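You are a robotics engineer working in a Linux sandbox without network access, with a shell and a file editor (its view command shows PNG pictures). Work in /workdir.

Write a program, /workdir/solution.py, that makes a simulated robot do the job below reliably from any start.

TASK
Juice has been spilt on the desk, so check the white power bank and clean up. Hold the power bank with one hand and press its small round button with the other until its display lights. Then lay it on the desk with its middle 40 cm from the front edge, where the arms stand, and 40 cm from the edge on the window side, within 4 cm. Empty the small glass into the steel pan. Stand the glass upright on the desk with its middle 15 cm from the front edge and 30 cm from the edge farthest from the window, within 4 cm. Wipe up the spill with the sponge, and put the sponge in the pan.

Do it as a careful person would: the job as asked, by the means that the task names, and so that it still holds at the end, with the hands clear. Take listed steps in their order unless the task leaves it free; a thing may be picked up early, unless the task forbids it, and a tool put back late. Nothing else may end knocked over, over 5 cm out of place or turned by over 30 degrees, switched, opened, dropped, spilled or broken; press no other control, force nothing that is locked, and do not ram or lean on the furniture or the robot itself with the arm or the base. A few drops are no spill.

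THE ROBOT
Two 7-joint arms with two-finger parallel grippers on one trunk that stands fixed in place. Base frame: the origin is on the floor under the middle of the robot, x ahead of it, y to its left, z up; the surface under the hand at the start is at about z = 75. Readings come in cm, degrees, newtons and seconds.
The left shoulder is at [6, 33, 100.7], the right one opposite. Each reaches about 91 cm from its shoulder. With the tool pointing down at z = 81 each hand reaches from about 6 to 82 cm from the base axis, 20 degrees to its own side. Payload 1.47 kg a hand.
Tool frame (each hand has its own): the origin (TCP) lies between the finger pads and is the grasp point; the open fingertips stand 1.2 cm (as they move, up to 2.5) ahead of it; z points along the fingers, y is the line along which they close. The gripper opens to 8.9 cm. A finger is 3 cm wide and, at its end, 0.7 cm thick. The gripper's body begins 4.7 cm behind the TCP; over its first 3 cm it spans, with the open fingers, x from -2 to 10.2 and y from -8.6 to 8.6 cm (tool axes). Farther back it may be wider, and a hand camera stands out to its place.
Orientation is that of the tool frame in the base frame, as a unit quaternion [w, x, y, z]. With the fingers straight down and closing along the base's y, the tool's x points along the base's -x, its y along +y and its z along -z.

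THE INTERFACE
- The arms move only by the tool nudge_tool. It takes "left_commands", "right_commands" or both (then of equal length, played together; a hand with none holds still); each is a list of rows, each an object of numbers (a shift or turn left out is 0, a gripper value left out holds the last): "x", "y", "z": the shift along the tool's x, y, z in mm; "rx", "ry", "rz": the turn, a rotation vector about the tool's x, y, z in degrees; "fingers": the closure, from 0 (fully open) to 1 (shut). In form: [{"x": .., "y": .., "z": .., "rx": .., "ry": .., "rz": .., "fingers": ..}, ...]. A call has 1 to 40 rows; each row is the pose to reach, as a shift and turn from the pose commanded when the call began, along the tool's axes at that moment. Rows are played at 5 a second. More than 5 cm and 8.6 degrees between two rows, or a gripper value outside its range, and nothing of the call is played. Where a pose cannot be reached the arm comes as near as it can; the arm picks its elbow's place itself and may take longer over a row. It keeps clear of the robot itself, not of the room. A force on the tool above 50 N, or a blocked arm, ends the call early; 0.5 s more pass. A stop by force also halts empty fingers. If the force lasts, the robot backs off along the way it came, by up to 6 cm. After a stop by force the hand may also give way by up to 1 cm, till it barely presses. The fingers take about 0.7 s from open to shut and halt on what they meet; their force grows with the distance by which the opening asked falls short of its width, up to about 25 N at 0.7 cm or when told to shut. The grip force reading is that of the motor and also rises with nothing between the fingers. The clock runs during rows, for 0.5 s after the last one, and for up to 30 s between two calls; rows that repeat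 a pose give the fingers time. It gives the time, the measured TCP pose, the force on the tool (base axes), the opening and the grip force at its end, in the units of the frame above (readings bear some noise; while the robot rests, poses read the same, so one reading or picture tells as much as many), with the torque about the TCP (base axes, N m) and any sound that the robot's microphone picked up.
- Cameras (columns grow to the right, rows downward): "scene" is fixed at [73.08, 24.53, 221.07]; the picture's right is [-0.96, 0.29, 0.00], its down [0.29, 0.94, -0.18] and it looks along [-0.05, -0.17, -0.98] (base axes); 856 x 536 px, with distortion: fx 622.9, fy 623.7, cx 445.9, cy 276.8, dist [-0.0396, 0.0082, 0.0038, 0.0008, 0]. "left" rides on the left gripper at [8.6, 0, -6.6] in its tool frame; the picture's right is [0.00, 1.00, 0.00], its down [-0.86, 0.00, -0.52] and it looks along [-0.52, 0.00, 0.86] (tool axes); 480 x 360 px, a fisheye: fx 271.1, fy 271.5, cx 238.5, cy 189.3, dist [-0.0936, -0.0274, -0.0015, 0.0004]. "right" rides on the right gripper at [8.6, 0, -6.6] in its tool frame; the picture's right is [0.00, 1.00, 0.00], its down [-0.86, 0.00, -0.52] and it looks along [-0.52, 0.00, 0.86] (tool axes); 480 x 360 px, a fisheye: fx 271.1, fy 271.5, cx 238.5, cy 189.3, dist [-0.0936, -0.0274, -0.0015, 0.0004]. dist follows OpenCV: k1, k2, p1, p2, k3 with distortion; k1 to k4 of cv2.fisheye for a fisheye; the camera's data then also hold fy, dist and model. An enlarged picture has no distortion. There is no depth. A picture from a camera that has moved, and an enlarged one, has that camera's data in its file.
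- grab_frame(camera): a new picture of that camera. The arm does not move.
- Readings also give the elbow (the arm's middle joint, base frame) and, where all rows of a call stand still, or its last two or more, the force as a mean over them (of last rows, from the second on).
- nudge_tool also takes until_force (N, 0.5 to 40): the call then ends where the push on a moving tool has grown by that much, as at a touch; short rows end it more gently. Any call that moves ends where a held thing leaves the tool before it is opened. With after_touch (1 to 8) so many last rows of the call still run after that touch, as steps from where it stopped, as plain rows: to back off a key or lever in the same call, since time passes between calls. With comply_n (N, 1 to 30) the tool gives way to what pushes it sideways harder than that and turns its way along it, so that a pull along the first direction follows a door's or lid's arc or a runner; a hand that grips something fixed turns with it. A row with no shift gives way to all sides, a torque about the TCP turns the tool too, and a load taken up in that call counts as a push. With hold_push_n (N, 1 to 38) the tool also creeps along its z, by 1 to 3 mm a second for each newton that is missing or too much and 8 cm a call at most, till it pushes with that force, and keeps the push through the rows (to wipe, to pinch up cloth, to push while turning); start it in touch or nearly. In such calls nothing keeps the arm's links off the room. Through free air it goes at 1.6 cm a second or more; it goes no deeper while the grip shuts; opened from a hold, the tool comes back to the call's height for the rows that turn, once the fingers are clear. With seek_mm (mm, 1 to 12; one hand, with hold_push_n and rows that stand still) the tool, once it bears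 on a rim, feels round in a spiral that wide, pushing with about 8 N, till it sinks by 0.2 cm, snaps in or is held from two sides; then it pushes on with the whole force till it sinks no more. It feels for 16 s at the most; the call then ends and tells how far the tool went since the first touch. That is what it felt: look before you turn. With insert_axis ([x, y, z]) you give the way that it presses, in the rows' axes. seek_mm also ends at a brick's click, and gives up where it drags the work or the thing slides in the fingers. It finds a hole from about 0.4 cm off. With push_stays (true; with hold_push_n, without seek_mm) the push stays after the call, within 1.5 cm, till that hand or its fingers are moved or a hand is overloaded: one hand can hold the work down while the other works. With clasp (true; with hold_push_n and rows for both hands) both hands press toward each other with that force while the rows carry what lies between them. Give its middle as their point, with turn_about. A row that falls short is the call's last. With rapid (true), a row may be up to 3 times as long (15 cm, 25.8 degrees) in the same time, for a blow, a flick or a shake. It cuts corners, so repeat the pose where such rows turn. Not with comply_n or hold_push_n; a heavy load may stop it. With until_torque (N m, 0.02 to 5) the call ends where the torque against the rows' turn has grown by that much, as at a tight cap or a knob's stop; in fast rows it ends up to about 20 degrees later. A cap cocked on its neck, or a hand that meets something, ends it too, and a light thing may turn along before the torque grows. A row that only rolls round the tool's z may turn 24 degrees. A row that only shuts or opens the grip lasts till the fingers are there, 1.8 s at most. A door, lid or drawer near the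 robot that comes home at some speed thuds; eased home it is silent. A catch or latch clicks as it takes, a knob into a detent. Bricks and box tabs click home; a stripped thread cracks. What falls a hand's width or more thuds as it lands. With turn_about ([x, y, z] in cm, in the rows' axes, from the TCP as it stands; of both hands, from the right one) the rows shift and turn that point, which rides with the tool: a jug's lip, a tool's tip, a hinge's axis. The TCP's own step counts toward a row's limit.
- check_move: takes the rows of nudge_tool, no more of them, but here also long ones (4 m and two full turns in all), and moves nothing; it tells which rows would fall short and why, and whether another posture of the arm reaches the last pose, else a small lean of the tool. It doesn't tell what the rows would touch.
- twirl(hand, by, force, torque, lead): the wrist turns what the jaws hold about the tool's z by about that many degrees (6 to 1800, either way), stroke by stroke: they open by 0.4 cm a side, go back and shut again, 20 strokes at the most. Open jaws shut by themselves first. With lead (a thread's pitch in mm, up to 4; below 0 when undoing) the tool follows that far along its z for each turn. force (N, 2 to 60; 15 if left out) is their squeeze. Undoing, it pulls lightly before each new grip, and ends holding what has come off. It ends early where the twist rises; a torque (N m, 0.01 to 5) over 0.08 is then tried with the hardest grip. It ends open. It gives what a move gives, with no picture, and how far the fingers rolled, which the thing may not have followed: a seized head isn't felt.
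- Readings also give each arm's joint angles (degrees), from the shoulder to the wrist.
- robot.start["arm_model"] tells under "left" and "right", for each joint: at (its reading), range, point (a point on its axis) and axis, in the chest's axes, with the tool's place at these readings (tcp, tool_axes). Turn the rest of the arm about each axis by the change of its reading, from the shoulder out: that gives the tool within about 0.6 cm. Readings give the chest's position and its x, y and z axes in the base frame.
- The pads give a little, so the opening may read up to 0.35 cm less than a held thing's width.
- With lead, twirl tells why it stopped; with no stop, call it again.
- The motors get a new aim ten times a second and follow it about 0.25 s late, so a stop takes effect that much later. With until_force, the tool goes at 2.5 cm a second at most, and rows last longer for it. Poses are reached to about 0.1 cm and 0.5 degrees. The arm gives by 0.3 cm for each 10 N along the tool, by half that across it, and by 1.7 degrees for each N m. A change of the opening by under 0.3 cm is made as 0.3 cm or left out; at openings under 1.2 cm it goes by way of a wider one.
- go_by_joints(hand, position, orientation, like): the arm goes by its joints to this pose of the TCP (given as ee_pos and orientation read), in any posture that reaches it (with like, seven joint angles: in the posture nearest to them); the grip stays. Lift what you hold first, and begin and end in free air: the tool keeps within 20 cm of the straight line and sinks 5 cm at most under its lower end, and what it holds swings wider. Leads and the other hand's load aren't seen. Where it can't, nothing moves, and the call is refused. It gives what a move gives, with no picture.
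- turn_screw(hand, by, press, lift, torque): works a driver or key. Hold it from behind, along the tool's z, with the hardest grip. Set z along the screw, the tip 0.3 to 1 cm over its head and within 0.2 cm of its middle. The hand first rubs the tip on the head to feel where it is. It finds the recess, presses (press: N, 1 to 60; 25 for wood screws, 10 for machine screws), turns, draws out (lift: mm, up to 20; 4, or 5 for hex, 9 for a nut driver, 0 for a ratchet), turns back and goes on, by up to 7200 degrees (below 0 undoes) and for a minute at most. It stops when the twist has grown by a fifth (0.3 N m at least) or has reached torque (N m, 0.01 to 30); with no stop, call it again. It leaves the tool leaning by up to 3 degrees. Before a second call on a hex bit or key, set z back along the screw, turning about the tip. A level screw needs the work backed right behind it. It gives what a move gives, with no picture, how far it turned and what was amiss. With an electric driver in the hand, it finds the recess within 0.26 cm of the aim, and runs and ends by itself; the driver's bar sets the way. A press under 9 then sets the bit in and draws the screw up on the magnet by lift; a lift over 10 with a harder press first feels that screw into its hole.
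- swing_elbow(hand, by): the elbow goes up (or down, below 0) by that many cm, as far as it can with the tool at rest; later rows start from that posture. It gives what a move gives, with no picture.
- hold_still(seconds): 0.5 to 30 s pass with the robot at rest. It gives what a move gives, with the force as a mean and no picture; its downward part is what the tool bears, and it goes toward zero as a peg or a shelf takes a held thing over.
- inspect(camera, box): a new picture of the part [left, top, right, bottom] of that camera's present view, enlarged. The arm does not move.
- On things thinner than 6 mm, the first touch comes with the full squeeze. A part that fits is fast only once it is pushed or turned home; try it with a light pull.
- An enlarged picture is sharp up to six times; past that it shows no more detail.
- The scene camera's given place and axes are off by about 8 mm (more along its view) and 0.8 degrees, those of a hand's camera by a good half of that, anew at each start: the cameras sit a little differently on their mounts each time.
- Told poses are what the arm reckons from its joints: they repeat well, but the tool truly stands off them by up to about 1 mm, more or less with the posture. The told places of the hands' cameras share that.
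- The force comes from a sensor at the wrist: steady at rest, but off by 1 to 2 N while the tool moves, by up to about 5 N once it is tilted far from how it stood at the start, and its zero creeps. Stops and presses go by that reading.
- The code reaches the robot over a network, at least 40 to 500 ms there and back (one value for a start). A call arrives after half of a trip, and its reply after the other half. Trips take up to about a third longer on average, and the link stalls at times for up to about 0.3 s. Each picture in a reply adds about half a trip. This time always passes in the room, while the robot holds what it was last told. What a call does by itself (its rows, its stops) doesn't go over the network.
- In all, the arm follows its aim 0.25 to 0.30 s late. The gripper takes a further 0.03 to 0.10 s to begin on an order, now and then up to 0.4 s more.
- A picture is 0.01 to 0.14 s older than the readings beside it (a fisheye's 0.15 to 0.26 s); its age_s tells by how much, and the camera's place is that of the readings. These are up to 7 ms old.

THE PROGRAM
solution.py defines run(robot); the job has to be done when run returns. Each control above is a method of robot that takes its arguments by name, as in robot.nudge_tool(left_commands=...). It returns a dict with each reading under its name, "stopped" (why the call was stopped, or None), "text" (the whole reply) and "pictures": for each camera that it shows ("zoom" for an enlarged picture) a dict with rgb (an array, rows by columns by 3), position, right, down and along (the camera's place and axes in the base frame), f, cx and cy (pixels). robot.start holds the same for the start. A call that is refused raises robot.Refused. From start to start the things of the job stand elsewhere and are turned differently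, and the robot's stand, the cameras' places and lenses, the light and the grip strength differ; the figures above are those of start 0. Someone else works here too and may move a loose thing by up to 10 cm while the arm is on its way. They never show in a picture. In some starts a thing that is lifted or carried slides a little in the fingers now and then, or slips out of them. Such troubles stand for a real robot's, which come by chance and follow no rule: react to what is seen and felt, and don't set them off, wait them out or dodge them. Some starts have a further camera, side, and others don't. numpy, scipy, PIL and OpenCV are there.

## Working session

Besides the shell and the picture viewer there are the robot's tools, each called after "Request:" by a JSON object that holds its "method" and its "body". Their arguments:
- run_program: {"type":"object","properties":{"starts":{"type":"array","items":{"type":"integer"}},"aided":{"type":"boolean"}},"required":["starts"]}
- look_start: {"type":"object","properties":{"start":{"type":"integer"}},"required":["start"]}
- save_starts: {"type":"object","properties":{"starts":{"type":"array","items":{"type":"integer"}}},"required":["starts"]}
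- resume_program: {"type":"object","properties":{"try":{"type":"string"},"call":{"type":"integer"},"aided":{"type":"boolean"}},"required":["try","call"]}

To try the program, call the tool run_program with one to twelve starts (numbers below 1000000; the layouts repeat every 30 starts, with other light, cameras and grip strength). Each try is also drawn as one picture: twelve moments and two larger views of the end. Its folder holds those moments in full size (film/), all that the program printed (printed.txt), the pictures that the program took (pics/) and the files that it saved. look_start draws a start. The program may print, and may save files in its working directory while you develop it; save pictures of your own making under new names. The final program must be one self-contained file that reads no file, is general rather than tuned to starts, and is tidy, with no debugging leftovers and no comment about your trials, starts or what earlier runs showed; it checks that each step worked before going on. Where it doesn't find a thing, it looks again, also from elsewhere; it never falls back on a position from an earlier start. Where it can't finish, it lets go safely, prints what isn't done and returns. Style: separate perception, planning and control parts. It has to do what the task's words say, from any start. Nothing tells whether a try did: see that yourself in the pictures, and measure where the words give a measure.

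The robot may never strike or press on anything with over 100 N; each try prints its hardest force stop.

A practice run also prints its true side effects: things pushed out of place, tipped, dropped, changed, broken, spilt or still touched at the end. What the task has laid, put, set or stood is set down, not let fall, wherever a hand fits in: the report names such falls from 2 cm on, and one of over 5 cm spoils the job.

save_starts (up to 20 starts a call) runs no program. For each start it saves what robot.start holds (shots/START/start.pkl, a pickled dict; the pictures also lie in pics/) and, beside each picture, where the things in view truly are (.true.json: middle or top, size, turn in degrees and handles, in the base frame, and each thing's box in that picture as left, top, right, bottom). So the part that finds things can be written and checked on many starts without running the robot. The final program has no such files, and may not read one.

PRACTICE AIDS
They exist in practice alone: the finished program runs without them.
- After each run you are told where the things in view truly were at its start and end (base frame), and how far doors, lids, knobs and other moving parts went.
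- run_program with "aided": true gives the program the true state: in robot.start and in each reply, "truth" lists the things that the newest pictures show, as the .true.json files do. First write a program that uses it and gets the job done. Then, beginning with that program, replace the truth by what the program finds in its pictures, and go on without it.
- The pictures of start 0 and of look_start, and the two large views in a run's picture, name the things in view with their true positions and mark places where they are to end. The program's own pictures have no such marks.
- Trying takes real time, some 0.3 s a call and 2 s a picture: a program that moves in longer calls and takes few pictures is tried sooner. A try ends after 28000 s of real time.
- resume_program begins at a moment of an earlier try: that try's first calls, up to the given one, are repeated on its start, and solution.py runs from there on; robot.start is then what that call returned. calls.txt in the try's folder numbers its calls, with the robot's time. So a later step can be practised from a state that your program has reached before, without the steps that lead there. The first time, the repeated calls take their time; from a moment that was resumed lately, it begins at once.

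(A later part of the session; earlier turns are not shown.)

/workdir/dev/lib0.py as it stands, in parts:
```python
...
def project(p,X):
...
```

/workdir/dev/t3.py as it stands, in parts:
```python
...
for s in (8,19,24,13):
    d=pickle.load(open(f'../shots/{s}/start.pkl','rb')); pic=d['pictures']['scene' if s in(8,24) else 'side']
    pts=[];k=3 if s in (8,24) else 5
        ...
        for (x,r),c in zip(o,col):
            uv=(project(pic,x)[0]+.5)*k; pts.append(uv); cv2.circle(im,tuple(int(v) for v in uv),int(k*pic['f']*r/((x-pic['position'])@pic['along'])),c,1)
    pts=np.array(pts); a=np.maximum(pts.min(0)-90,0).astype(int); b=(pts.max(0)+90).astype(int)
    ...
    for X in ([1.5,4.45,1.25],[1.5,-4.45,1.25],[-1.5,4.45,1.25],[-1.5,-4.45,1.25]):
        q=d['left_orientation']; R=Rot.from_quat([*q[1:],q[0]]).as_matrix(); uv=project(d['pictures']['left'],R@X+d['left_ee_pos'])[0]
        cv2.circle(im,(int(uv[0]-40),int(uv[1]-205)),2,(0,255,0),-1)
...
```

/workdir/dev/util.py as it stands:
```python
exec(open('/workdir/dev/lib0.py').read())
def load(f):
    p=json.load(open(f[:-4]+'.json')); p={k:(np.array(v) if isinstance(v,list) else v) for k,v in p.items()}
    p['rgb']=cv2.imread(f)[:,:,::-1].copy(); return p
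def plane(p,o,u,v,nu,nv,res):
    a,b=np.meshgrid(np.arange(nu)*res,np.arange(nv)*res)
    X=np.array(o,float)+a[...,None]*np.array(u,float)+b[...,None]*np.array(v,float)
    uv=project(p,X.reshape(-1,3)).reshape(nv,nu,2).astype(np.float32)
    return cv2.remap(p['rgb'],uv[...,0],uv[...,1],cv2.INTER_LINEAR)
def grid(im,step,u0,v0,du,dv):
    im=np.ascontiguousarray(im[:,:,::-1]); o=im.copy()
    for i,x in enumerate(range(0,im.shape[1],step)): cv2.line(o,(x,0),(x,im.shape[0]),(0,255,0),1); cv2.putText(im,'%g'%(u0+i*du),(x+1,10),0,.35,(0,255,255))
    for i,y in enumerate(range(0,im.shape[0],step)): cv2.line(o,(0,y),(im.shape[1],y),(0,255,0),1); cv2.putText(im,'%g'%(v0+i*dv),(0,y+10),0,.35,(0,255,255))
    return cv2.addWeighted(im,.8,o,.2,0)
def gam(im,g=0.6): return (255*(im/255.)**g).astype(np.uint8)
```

View /tmp/a.png

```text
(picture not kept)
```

View /tmp/b.png

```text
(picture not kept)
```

```bash
cd /workdir/dev
cat > t4.py <<'E'
exec(open('util.py').read())
np.set_printoptions(precision=2,suppress=True,linewidth=150)
from scipy.optimize import minimize
from scipy.ndimage import map_coordinates
P=[];M=[]
for s in range(30):
    d=pickle.load(open(f'../shots/{s}/start.pkl','rb'))
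    for h in('left','right'):
        p=d['pictures'][h]; q=d[h+'_orientation']; R=Rot.from_quat([*q[1:],q[0]]).as_matrix()
        M.append(np.r_[R.T@(p['position']-d[h+'_ee_pos']),R.T@p['along']*57.3,R.T@p['right']*57.3,p['f'],p['cx'],p['cy']]); P.append(p['rgb'])
M=np.array(M); print(M.mean(0),M.std(0))
cam=dict(position=M[:,:3].mean(0),along=np.array([-.5158,0,.8567]),right=np.array([0,1.,0]),down=np.array([-.8567,0,-.5158]),f=271.1,fy=271.5,cx=238.5,cy=189.3,dist=[-0.0936,-0.0274,-0.0015,0.0004],model='fisheye')
xs,zs=np.meshgrid(np.arange(-3,4,.04),np.arange(3,-5,-.04))
G=np.concatenate([np.stack([xs,np.full_like(xs,y),zs],-1) for y in(-4.44,4.44)],1)
def edge(im):
    l=cv2.GaussianBlur(np.log(im.astype(np.float32)+8),(0,0),1.5)
    g=np.sqrt((cv2.Sobel(l,-1,1,0)**2+cv2.Sobel(l,-1,0,1)**2).sum(2))/8
    return np.minimum(g,.12)
Es=[edge(i) for i in P]
def warp(im,t,st=1):
    g=G[::st,::st]; uv=project(cam,(g-t).reshape(-1,3)).reshape(*g.shape[:2],2).astype(np.float32)
    return cv2.remap(im,uv[...,0],uv[...,1],cv2.INTER_LINEAR,borderMode=cv2.BORDER_REPLICATE)
T=np.zeros((60,3)); W=((abs(G[...,0])<2.1)&(G[...,2]<1.8)&(G[...,2]>-3.6))[::3,::3]
ref=warp(Es[0],T[0],3)
for it in range(4):
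    r=cv2.GaussianBlur(ref,(0,0),[2,1,.5,.5][it]); r=(r-r[W].mean())*W
    for i in range(60):
        f=lambda t:-(warp(Es[i],t,3)*r).sum()
        c=[T[i]]+([np.random.uniform(-.7,.7,3) for _ in range(150)] if it<3 else [])
        t0=min(c,key=f); T[i]=minimize(f,t0,method='Nelder-Mead',options=dict(xatol=.01,fatol=1e-3,initial_simplex=t0+np.vstack([np.zeros(3),.15*np.eye(3)]))).x
    T-=T.mean(0); ref=np.mean([warp(e,t,3) for e,t in zip(Es,T)],0); print(T.std(0),abs(T).max(0))
m=np.mean([warp(e,t) for e,t in zip(P,T)],0).astype(np.uint8); e=np.mean([warp(e,t) for e,t in zip(Es,T)],0)
a=grid(cv2.resize(gam(m,.5),None,fx=2,fy=2),50,-3,3,1,-1); b=grid(cv2.resize(np.dstack([e/e.max()*255]*3).astype(np.uint8),None,fx=2,fy=2),50,-3,3,1,-1)
cv2.imwrite('/tmp/a.png',np.hstack([a,b])); np.save('mountT.npy',T)
E
python3 t4.py
```

```text
[  8.65  -0.01  -6.61 -29.64   0.01  49.04   0.01  57.3   -0.   271.1  238.5  189.3 ] [0.09 0.06 0.06 0.05 0.06 0.03 0.07 0.   0.06 0.   0.   0.  ]
[0.34 0.29 0.46] [0.82 0.7  1.04]
[0.33 0.29 0.45] [0.82 0.7  1.05]
[0.33 0.29 0.45] [0.82 0.71 1.05]
[0.33 0.29 0.45] [0.82 0.71 1.05]
```

View /tmp/a.png

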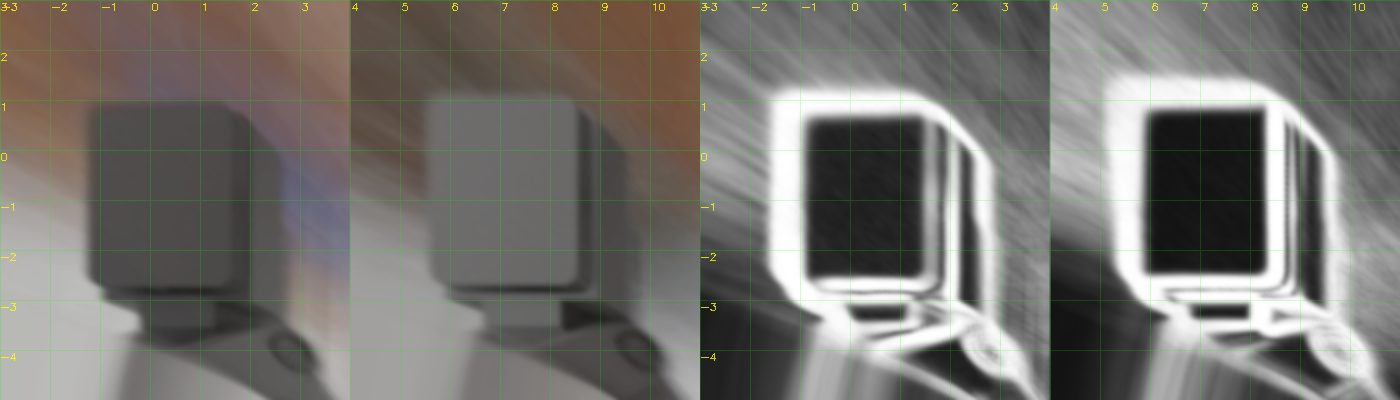

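```bash
cd /workdir; ls; ls dev runs; cat dev/lib0.py; cat dev/kin0.py
```

```text
dev
pics
runs
shots
solution.py
start0
dev:
e1.py
e2.py
e3.py
e4.py
e5.py
e6.py
e7.py
kin0.py
lib0.py
mont.py
mountT.npy
t1.py
t2.py
t3.py
t4.py
util.py

runs:
003_start21
004_start21
005_start21
006_start21
007_start21
008_start21
009_start21
import numpy as np, cv2, pickle, json, time
from scipy.spatial.transform import Rotation as Rot, Slerp

def pose(p, R):
    T=np.eye(4); T[:3,:3]=R; T[:3,3]=p; return T
def tool_R(az, tilt=0.0, roll=0.0):
    """camera side (tool x) toward azimuth az; tilt>0 swings the fingers toward that side"""
    a=np.radians(az)
    x=np.array([np.cos(a),np.sin(a),0]); z=np.array([0,0,-1.0]); y=np.cross(z,x)
    return np.column_stack([x,y,z])@Rot.from_euler('YZ',[tilt,roll],degrees=True).as_matrix()
class B:
    def __init__(s,robot):
        s.r=robot; s.last=robot.start; s.n=0
    def T(s,h):
        q=s.last[h+'_orientation']
        return pose(s.last[h+'_ee_pos'],Rot.from_quat([q[1],q[2],q[3],q[0]]).as_matrix())
    def call(s,name,**k):
        t=time.time()
        r=getattr(s.r,name)(**k)
        if 'left_ee_pos' in r: s.last=r
        return r
    def show(s,h,tag=''):
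        r=s.last
        print(tag,'t',r['time_s'],h,r[h+'_ee_pos'],r[h+'_orientation'],'q',r[h+'_joint angles'],'F',r[h+'_ft_force'],r[h+'_ft_torque'],'gap',r[h+'_finger_gap'],r[h+'_grasp_force'],'stop',r.get('stopped'))
    def rows(s,h,Ts,step=3.0,ang=7.0):
        out=[];A=s.T(h)
        for Bt in Ts:
            rv=Rot.from_matrix(A[:3,:3].T@Bt[:3,:3]).as_rotvec()
            n=max(1,int(np.ceil(max(np.linalg.norm(Bt[:3,3]-A[:3,3])/step,np.degrees(np.linalg.norm(rv))/ang))))
            for i in range(1,n+1):
                out.append(pose(A[:3,3]+(Bt[:3,3]-A[:3,3])*i/n,A[:3,:3]@Rot.from_rotvec(rv*i/n).as_matrix()))
            A=Bt
        return out
    def enc(s,h,Ts,fingers=None):
        I=np.linalg.inv(s.T(h)); out=[]
        for T in Ts:
            D=I@T; rv=np.degrees(Rot.from_matrix(D[:3,:3]).as_rotvec())
            d=dict(x=D[0,3]*10,y=D[1,3]*10,z=D[2,3]*10,rx=rv[0],ry=rv[1],rz=rv[2])
            if fingers is not None:d['fingers']=fingers
            out.append({k:float(v) for k,v in d.items()})
        return out
    def move(s,h,Ts,step=3.0,ang=7.0,fingers=None,**k):
        if not isinstance(Ts,list):Ts=[Ts]
        P=s.rows(h,Ts,step,ang)
        for i in range(0,len(P),20 if ang>4 else 40):
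            r=s.call('nudge_tool',**{h+'_commands':s.enc(h,P[i:i+(20 if ang>4 else 40)],fingers)},**k)
            if r['stopped']:break
        return r
    def grip(s,h,f,n=1):
        return s.call('nudge_tool',**{h+'_commands':[dict(fingers=f)]*n})
    def joints(s,h,T,like=None):
        q=Rot.from_matrix(T[:3,:3]).as_quat()
        k=dict(like=[float(v) for v in like]) if like is not None else {}
        return s.call('go_by_joints',hand=h,position=[float(v) for v in T[:3,3]],orientation=[float(v) for v in (q[3],q[0],q[1],q[2])],**k)
    def truth(s,name):
        if not hasattr(s,'tr'): s.tr={t['name']:t for t in s.r.start['truth']}
        for t in s.last.get('truth',[]): s.tr[t['name']]=t
        return s.tr[name]
def project(p,X):
    X=np.atleast_2d(X)-p['position']
    c=np.stack([X@p['right'],X@p['down'],X@p['along']],-1)
    d=p.get('dist'); fy=p.get('fy',p['f'])
    if p.get('model')=='fisheye':
        r=np.hypot(c[...,0],c[...,1])+1e-9; th=np.arctan2(r,c[...,2]); t2=th*th
        k=th*(1+t2*(d[0]+t2*(d[1]+t2*(d[2]+t2*d[3]))))/r
        x,y=c[...,0]*k,c[...,1]*k
    else:
        x,y=c[...,0]/c[...,2],c[...,1]/c[...,2]
        if d is not None:
            r2=x*x+y*y;k=1+r2*(d[0]+r2*(d[1]+r2*d[4]))
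            x,y=x*k+2*d[2]*x*y+d[3]*(r2+2*x*x),y*k+d[2]*(r2+2*y*y)+2*d[3]*x*y
    return np.stack([x*p['f']+p['cx'],y*fy+p['cy']],-1)
def zoom(b,cam,X,half):
    p=b.call('grab_frame',camera=cam)['pictures'][cam]
    u,v=project(p,np.array(X,float))[0]
    h,w=p['rgb'].shape[:2]
    box=[int(max(0,u-half)),int(max(0,v-half*.75)),int(min(w,u+half)),int(min(h,v+half*.75))]
    return b.call('inspect',camera=cam,box=box)
def azpath(p0,a0,p1,a1,n=None):
    a0=np.array(a0,float);a1=np.array(a1,float);p0=np.array(p0,float);p1=np.array(p1,float)
    n=n or int(np.abs(a1-a0).max()/30)+1
    return [pose(p0+(p1-p0)*t,tool_R(*(a0+(a1-a0)*t))) for t in np.arange(1,n+1)/n]
def rotvec_batch(R):
    return Rot.from_matrix(R).as_rotvec()
class Chain:
    def __init__(s,start,h):
        m=start['arm_model'][h]; C=np.array(start['chest axes'],float).T; o=np.array(start['chest position'],float)
        s.at=np.radians(m['at']); s.lim=np.radians(m['range'])
        s.pt=np.array(m['point'])@C.T+o; a=np.array(m['axis'])@C.T; s.ax=a/np.linalg.norm(a,axis=1)[:,None]
        s.tcp=C@np.array(m['tcp'])+o; s.R0=Rot.from_matrix(C@np.array(m['tool_axes']).T).as_matrix()
        s.K=np.array([np.cross(np.eye(3),v) for v in s.ax]); s.K2=s.K@s.K
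    def fk(s,q):
        q=np.atleast_2d(q); n=len(q); d=q-s.at
        R=np.broadcast_to(np.eye(3),(n,3,3)); t=np.zeros((n,3)); P=np.zeros((n,7,3)); A=np.zeros((n,7,3))
        for j in range(7):
            P[:,j]=R@s.pt[j]+t; A[:,j]=R@s.ax[j]
            R=R@(np.eye(3)+np.sin(d[:,j])[:,None,None]*s.K[j]+(1-np.cos(d[:,j]))[:,None,None]*s.K2[j])
            t=P[:,j]-R@s.pt[j]
        return R@s.tcp+t,R@s.R0,P,A
    def ik(s,T,q,iters=60,pull=None,gain=0.2):
        T=np.asarray(T).reshape(-1,4,4); q=np.array(np.broadcast_to(q,(len(T),7)),float)
        for i in range(iters):
            p,R,P,A=s.fk(q)
            e=np.hstack([(T[:,:3,3]-p)/20,rotvec_batch(T[:,:3,:3]@R.transpose(0,2,1))])
            J=np.concatenate([np.cross(A,p[:,None]-P)/20,A],2).transpose(0,2,1)
            Ji=J.transpose(0,2,1)@np.linalg.inv(J@J.transpose(0,2,1)+2e-3*np.eye(6))
            dq=(Ji@e[...,None])[...,0]
            if pull is not None and i<iters-8:
                g=gain*(pull-q)*np.array([.3,.1,1,.1,.3,.1,.1]); dq+=g-(Ji@(J@g[...,None]))[...,0]
            dq/=np.maximum(1,np.abs(dq).max(1)/.35)[:,None]
            q=np.clip(q+dq,s.lim[:,0]+.05,s.lim[:,1]-.05)
        p,R,P,A=s.fk(q)
        err=np.linalg.norm(T[:,:3,3]-p,axis=1)+20*np.linalg.norm(rotvec_batch(T[:,:3,:3]@R.transpose(0,2,1)),axis=1)
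        return q,err
NOM=np.radians([15,10,0,90,0,80,0])
```

```bash
cd /workdir; cat dev/util.py; cat dev/t4.py; cat dev/e7.py; cat dev/mont.py
```

```text
exec(open('/workdir/dev/lib0.py').read())
def load(f):
    p=json.load(open(f[:-4]+'.json')); p={k:(np.array(v) if isinstance(v,list) else v) for k,v in p.items()}
    p['rgb']=cv2.imread(f)[:,:,::-1].copy(); return p
def plane(p,o,u,v,nu,nv,res):
    a,b=np.meshgrid(np.arange(nu)*res,np.arange(nv)*res)
    X=np.array(o,float)+a[...,None]*np.array(u,float)+b[...,None]*np.array(v,float)
    uv=project(p,X.reshape(-1,3)).reshape(nv,nu,2).astype(np.float32)
    return cv2.remap(p['rgb'],uv[...,0],uv[...,1],cv2.INTER_LINEAR)
def grid(im,step,u0,v0,du,dv):
    im=np.ascontiguousarray(im[:,:,::-1]); o=im.copy()
    for i,x in enumerate(range(0,im.shape[1],step)): cv2.line(o,(x,0),(x,im.shape[0]),(0,255,0),1); cv2.putText(im,'%g'%(u0+i*du),(x+1,10),0,.35,(0,255,255))
    for i,y in enumerate(range(0,im.shape[0],step)): cv2.line(o,(0,y),(im.shape[1],y),(0,255,0),1); cv2.putText(im,'%g'%(v0+i*dv),(0,y+10),0,.35,(0,255,255))
    return cv2.addWeighted(im,.8,o,.2,0)
def gam(im,g=0.6): return (255*(im/255.)**g).astype(np.uint8)
exec(open('util.py').read())
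np.set_printoptions(precision=2,suppress=True,linewidth=150)
from scipy.optimize import minimize
from scipy.ndimage import map_coordinates
P=[];M=[]
for s in range(30):
    d=pickle.load(open(f'../shots/{s}/start.pkl','rb'))
    for h in('left','right'):
        p=d['pictures'][h]; q=d[h+'_orientation']; R=Rot.from_quat([*q[1:],q[0]]).as_matrix()
        M.append(np.r_[R.T@(p['position']-d[h+'_ee_pos']),R.T@p['along']*57.3,R.T@p['right']*57.3,p['f'],p['cx'],p['cy']]); P.append(p['rgb'])
M=np.array(M); print(M.mean(0),M.std(0))
cam=dict(position=M[:,:3].mean(0),along=np.array([-.5158,0,.8567]),right=np.array([0,1.,0]),down=np.array([-.8567,0,-.5158]),f=271.1,fy=271.5,cx=238.5,cy=189.3,dist=[-0.0936,-0.0274,-0.0015,0.0004],model='fisheye')
xs,zs=np.meshgrid(np.arange(-3,4,.04),np.arange(3,-5,-.04))
G=np.concatenate([np.stack([xs,np.full_like(xs,y),zs],-1) for y in(-4.44,4.44)],1)
def edge(im):
    l=cv2.GaussianBlur(np.log(im.astype(np.float32)+8),(0,0),1.5)
    g=np.sqrt((cv2.Sobel(l,-1,1,0)**2+cv2.Sobel(l,-1,0,1)**2).sum(2))/8
    return np.minimum(g,.12)
Es=[edge(i) for i in P]
def warp(im,t,st=1):
    g=G[::st,::st]; uv=project(cam,(g-t).reshape(-1,3)).reshape(*g.shape[:2],2).astype(np.float32)
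    return cv2.remap(im,uv[...,0],uv[...,1],cv2.INTER_LINEAR,borderMode=cv2.BORDER_REPLICATE)
T=np.zeros((60,3)); W=((abs(G[...,0])<2.1)&(G[...,2]<1.8)&(G[...,2]>-3.6))[::3,::3]
ref=warp(Es[0],T[0],3)
for it in range(4):
    r=cv2.GaussianBlur(ref,(0,0),[2,1,.5,.5][it]); r=(r-r[W].mean())*W
    for i in range(60):
        f=lambda t:-(warp(Es[i],t,3)*r).sum()
        c=[T[i]]+([np.random.uniform(-.7,.7,3) for _ in range(150)] if it<3 else [])
        t0=min(c,key=f); T[i]=minimize(f,t0,method='Nelder-Mead',options=dict(xatol=.01,fatol=1e-3,initial_simplex=t0+np.vstack([np.zeros(3),.15*np.eye(3)]))).x
    T-=T.mean(0); ref=np.mean([warp(e,t,3) for e,t in zip(Es,T)],0); print(T.std(0),abs(T).max(0))
m=np.mean([warp(e,t) for e,t in zip(P,T)],0).astype(np.uint8); e=np.mean([warp(e,t) for e,t in zip(Es,T)],0)
a=grid(cv2.resize(gam(m,.5),None,fx=2,fy=2),50,-3,3,1,-1); b=grid(cv2.resize(np.dstack([e/e.max()*255]*3).astype(np.uint8),None,fx=2,fy=2),50,-3,3,1,-1)
cv2.imwrite('/tmp/a.png',np.hstack([a,b])); np.save('mountT.npy',T)
def run(robot):
    b=B(robot)
    def sh(tag=''):
        r=b.last; print(tag,r['time_s'],r['left_ee_pos'],r['left_ft_force'],r['left_finger_gap'],r['left_grasp_force'],r['stopped'])
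    def sp(): 
        b.call('grab_frame',camera='left'); t=b.truth('sponge'); print('   sponge',t['centre'],t['corners'],t['top_z'])
    pan=np.array([91,6.6,0]); a=np.array([np.cos(np.radians(-17.3)),np.sin(np.radians(-17.3)),0]); R=tool_R(-17.3,46)
    p=pan-2.8*a
    b.move('left',pose(p+[0,0,82.4],R),step=1); sh(); sp()
    b.grip('left',.1,3); sh(); sp()
    T=b.T('left'); b.move('left',pose(T[:3,3]+[0,0,8]-3*a,R),step=1.5); sh(); sp()
import sys, cv2, numpy as np
out=sys.argv[1]; cols=int(sys.argv[2]); W=int(sys.argv[3]); fs=sys.argv[4:]
ims=[]
for f in fs:
    im=cv2.imread(f); h=int(im.shape[0]*W/im.shape[1]); im=cv2.resize(im,(W,h),interpolation=cv2.INTER_AREA if W<im.shape[1] else cv2.INTER_CUBIC)
    cv2.putText(im,f.split('/')[-1][:-4],(4,14),0,.45,(0,255,255),1); ims.append(im)
H=max(i.shape[0] for i in ims)
ims=[np.pad(i,((0,H-i.shape[0]),(0,0),(0,0))) for i in ims]
while len(ims)%cols: ims.append(np.zeros_like(ims[0]))
cv2.imwrite(out,np.vstack([np.hstack(ims[i:i+cols]) for i in range(0,len(ims),cols)]))
```

View /workdir/start0/pics/000_scene.png

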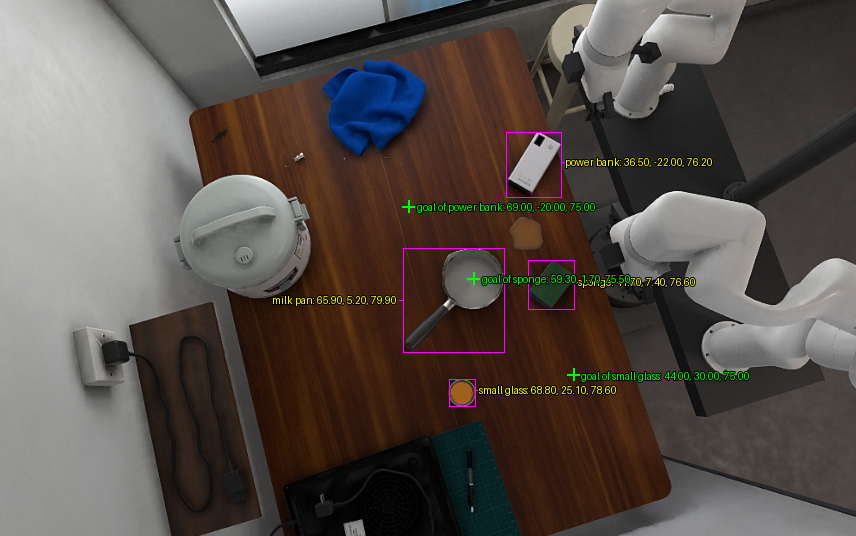

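```bash
cd /workdir; ls shots/3/pics; python3 -c "
import json
d=json.load(open('shots/3/pics/000_scene.true.json'))
for t in (d if isinstance(d,list) else d.get('things',d)): print(t)
"; cat dev/t3.py
```

```text
000_left.json
000_left.png
000_left.true.json
000_right.json
000_right.png
000_right.true.json
000_scene.json
000_scene.png
000_scene.true.json
000_side.json
000_side.png
000_side.true.json
{'name': 'power bank', 'centre': [46.1, -39.6, 76.2], 'size': [15.3, 6.6, 2.4], 'yaw': 178.0, 'tilt': 0, 'foot_top_z': [75.0, 77.4], 'box': [338, 253, 384, 295]}
{'name': 'repair desk', 'top': [82.2, 0.0, 75.0], 'size': [116.0, 82.0], 'yaw': -90.0}
{'name': 'small glass', 'centre': [44.9, 31.0, 78.6], 'size': [5.8, 5.7, 7.2], 'yaw': -178.0, 'tilt': 0, 'foot_top_z': [75.0, 82.2], 'box': [471, 99, 488, 122]}
{'name': 'milk pan', 'centre': [95.6, 11.7, 79.9], 'size': [28.8, 14.5, 9.8], 'yaw': 42.0, 'tilt': 0, 'foot_top_z': [75.0, 84.8], 'handles': [[101.7, 17.7, 82.6]], 'box': [524, 217, 615, 259]}
{'name': 'sponge', 'centre': [65.1, -4.6, 76.6], 'corners': [[68.8, -8.5, 75.3], [67.2, 0.3, 75.3], [61.4, -0.7, 75.3], [63.0, -9.5, 75.3]], 'top_z': 78.2, 'box': [452, 209, 480, 241]}
{'name': 'spare pan', 'top': [89.8, 7.0, 75.5], 'size': [9.3, 9.3], 'yaw': 42.0}
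exec(open('util.py').read()); exec(open('kin0.py').read())
def spheres(c,q,sg):
    p,R,P,A=[v[0] for v in c.fk(np.radians(q))]
    S,U,E,W,F=P[0],P[2],P[3],P[5],P[6]
    fa=A[4]*np.sign(A[4]@(W-E)); K=W-34.25*fa
    out=[(S,6.5),(S+(U-S)*.33,6),(S+(U-S)*.66,5.5),(E,5.5),(K,5),(K+fa*8,5),(K+fa*15,4.5),(K+fa*24,4),(W,4.5)]
    col=[(0,255,0)]*len(out)
    out+=[(E+A[3]*5,4),(W+A[5]*5,4),(S+A[1]*5,5)]; col+=[(0,0,255)]*3
    out+=[(E-A[3]*5,4),(W-A[5]*5,4),(S-A[1]*5,5)]; col+=[(255,0,0)]*3
    out+=[(p-R[:,2]*b,4) for b in(15,20,26)]; col+=[(0,255,255)]*3
    return out,col
ims=[]
for s in (8,19,24,13):
    d=pickle.load(open(f'../shots/{s}/start.pkl','rb')); pic=d['pictures']['scene' if s in(8,24) else 'side']
    pts=[];k=3 if s in (8,24) else 5
    im=cv2.resize(gam(pic['rgb'][:,:,::-1].copy(),.7),None,fx=k,fy=k,interpolation=cv2.INTER_CUBIC)
    for h in('left','right'):
        o,col=spheres(Chain(d,h),d[h+'_joint angles'],1)
        for (x,r),c in zip(o,col):
            uv=(project(pic,x)[0]+.5)*k; pts.append(uv); cv2.circle(im,tuple(int(v) for v in uv),int(k*pic['f']*r/((x-pic['position'])@pic['along'])),c,1)
    pts=np.array(pts); a=np.maximum(pts.min(0)-90,0).astype(int); b=(pts.max(0)+90).astype(int)
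    im=im[a[1]:b[1],a[0]:b[0]]; f=min(760/im.shape[1],520/im.shape[0]); im=cv2.resize(im,None,fx=f,fy=f,interpolation=cv2.INTER_AREA)
    ims.append(np.pad(im,((0,521-im.shape[0]),(0,761-im.shape[1]),(0,0))))
cv2.imwrite('/tmp/a.png',np.vstack([np.hstack(ims[:2]),np.hstack(ims[2:])]))
d=pickle.load(open(f'../shots/21/start.pkl','rb'))
print(Chain(d,'left').fk(np.radians([-56.6,47.2,66.6,111.5,-140.6,0.5,87.8]))[2:])
# finger crops
cr=[]
for s in range(0,12):
    d=pickle.load(open(f'../shots/{s}/start.pkl','rb'))
    im=gam(d['pictures']['left']['rgb'][205:,40:440,::-1].copy(),.55)
    for X in ([1.5,4.45,1.25],[1.5,-4.45,1.25],[-1.5,4.45,1.25],[-1.5,-4.45,1.25]):
        q=d['left_orientation']; R=Rot.from_quat([*q[1:],q[0]]).as_matrix(); uv=project(d['pictures']['left'],R@X+d['left_ee_pos'])[0]
        cv2.circle(im,(int(uv[0]-40),int(uv[1]-205)),2,(0,255,0),-1)
    cr.append(im)
cv2.imwrite('/tmp/b.png',np.vstack([np.hstack(cr[i:i+3]) for i in range(0,12,3)]))
```

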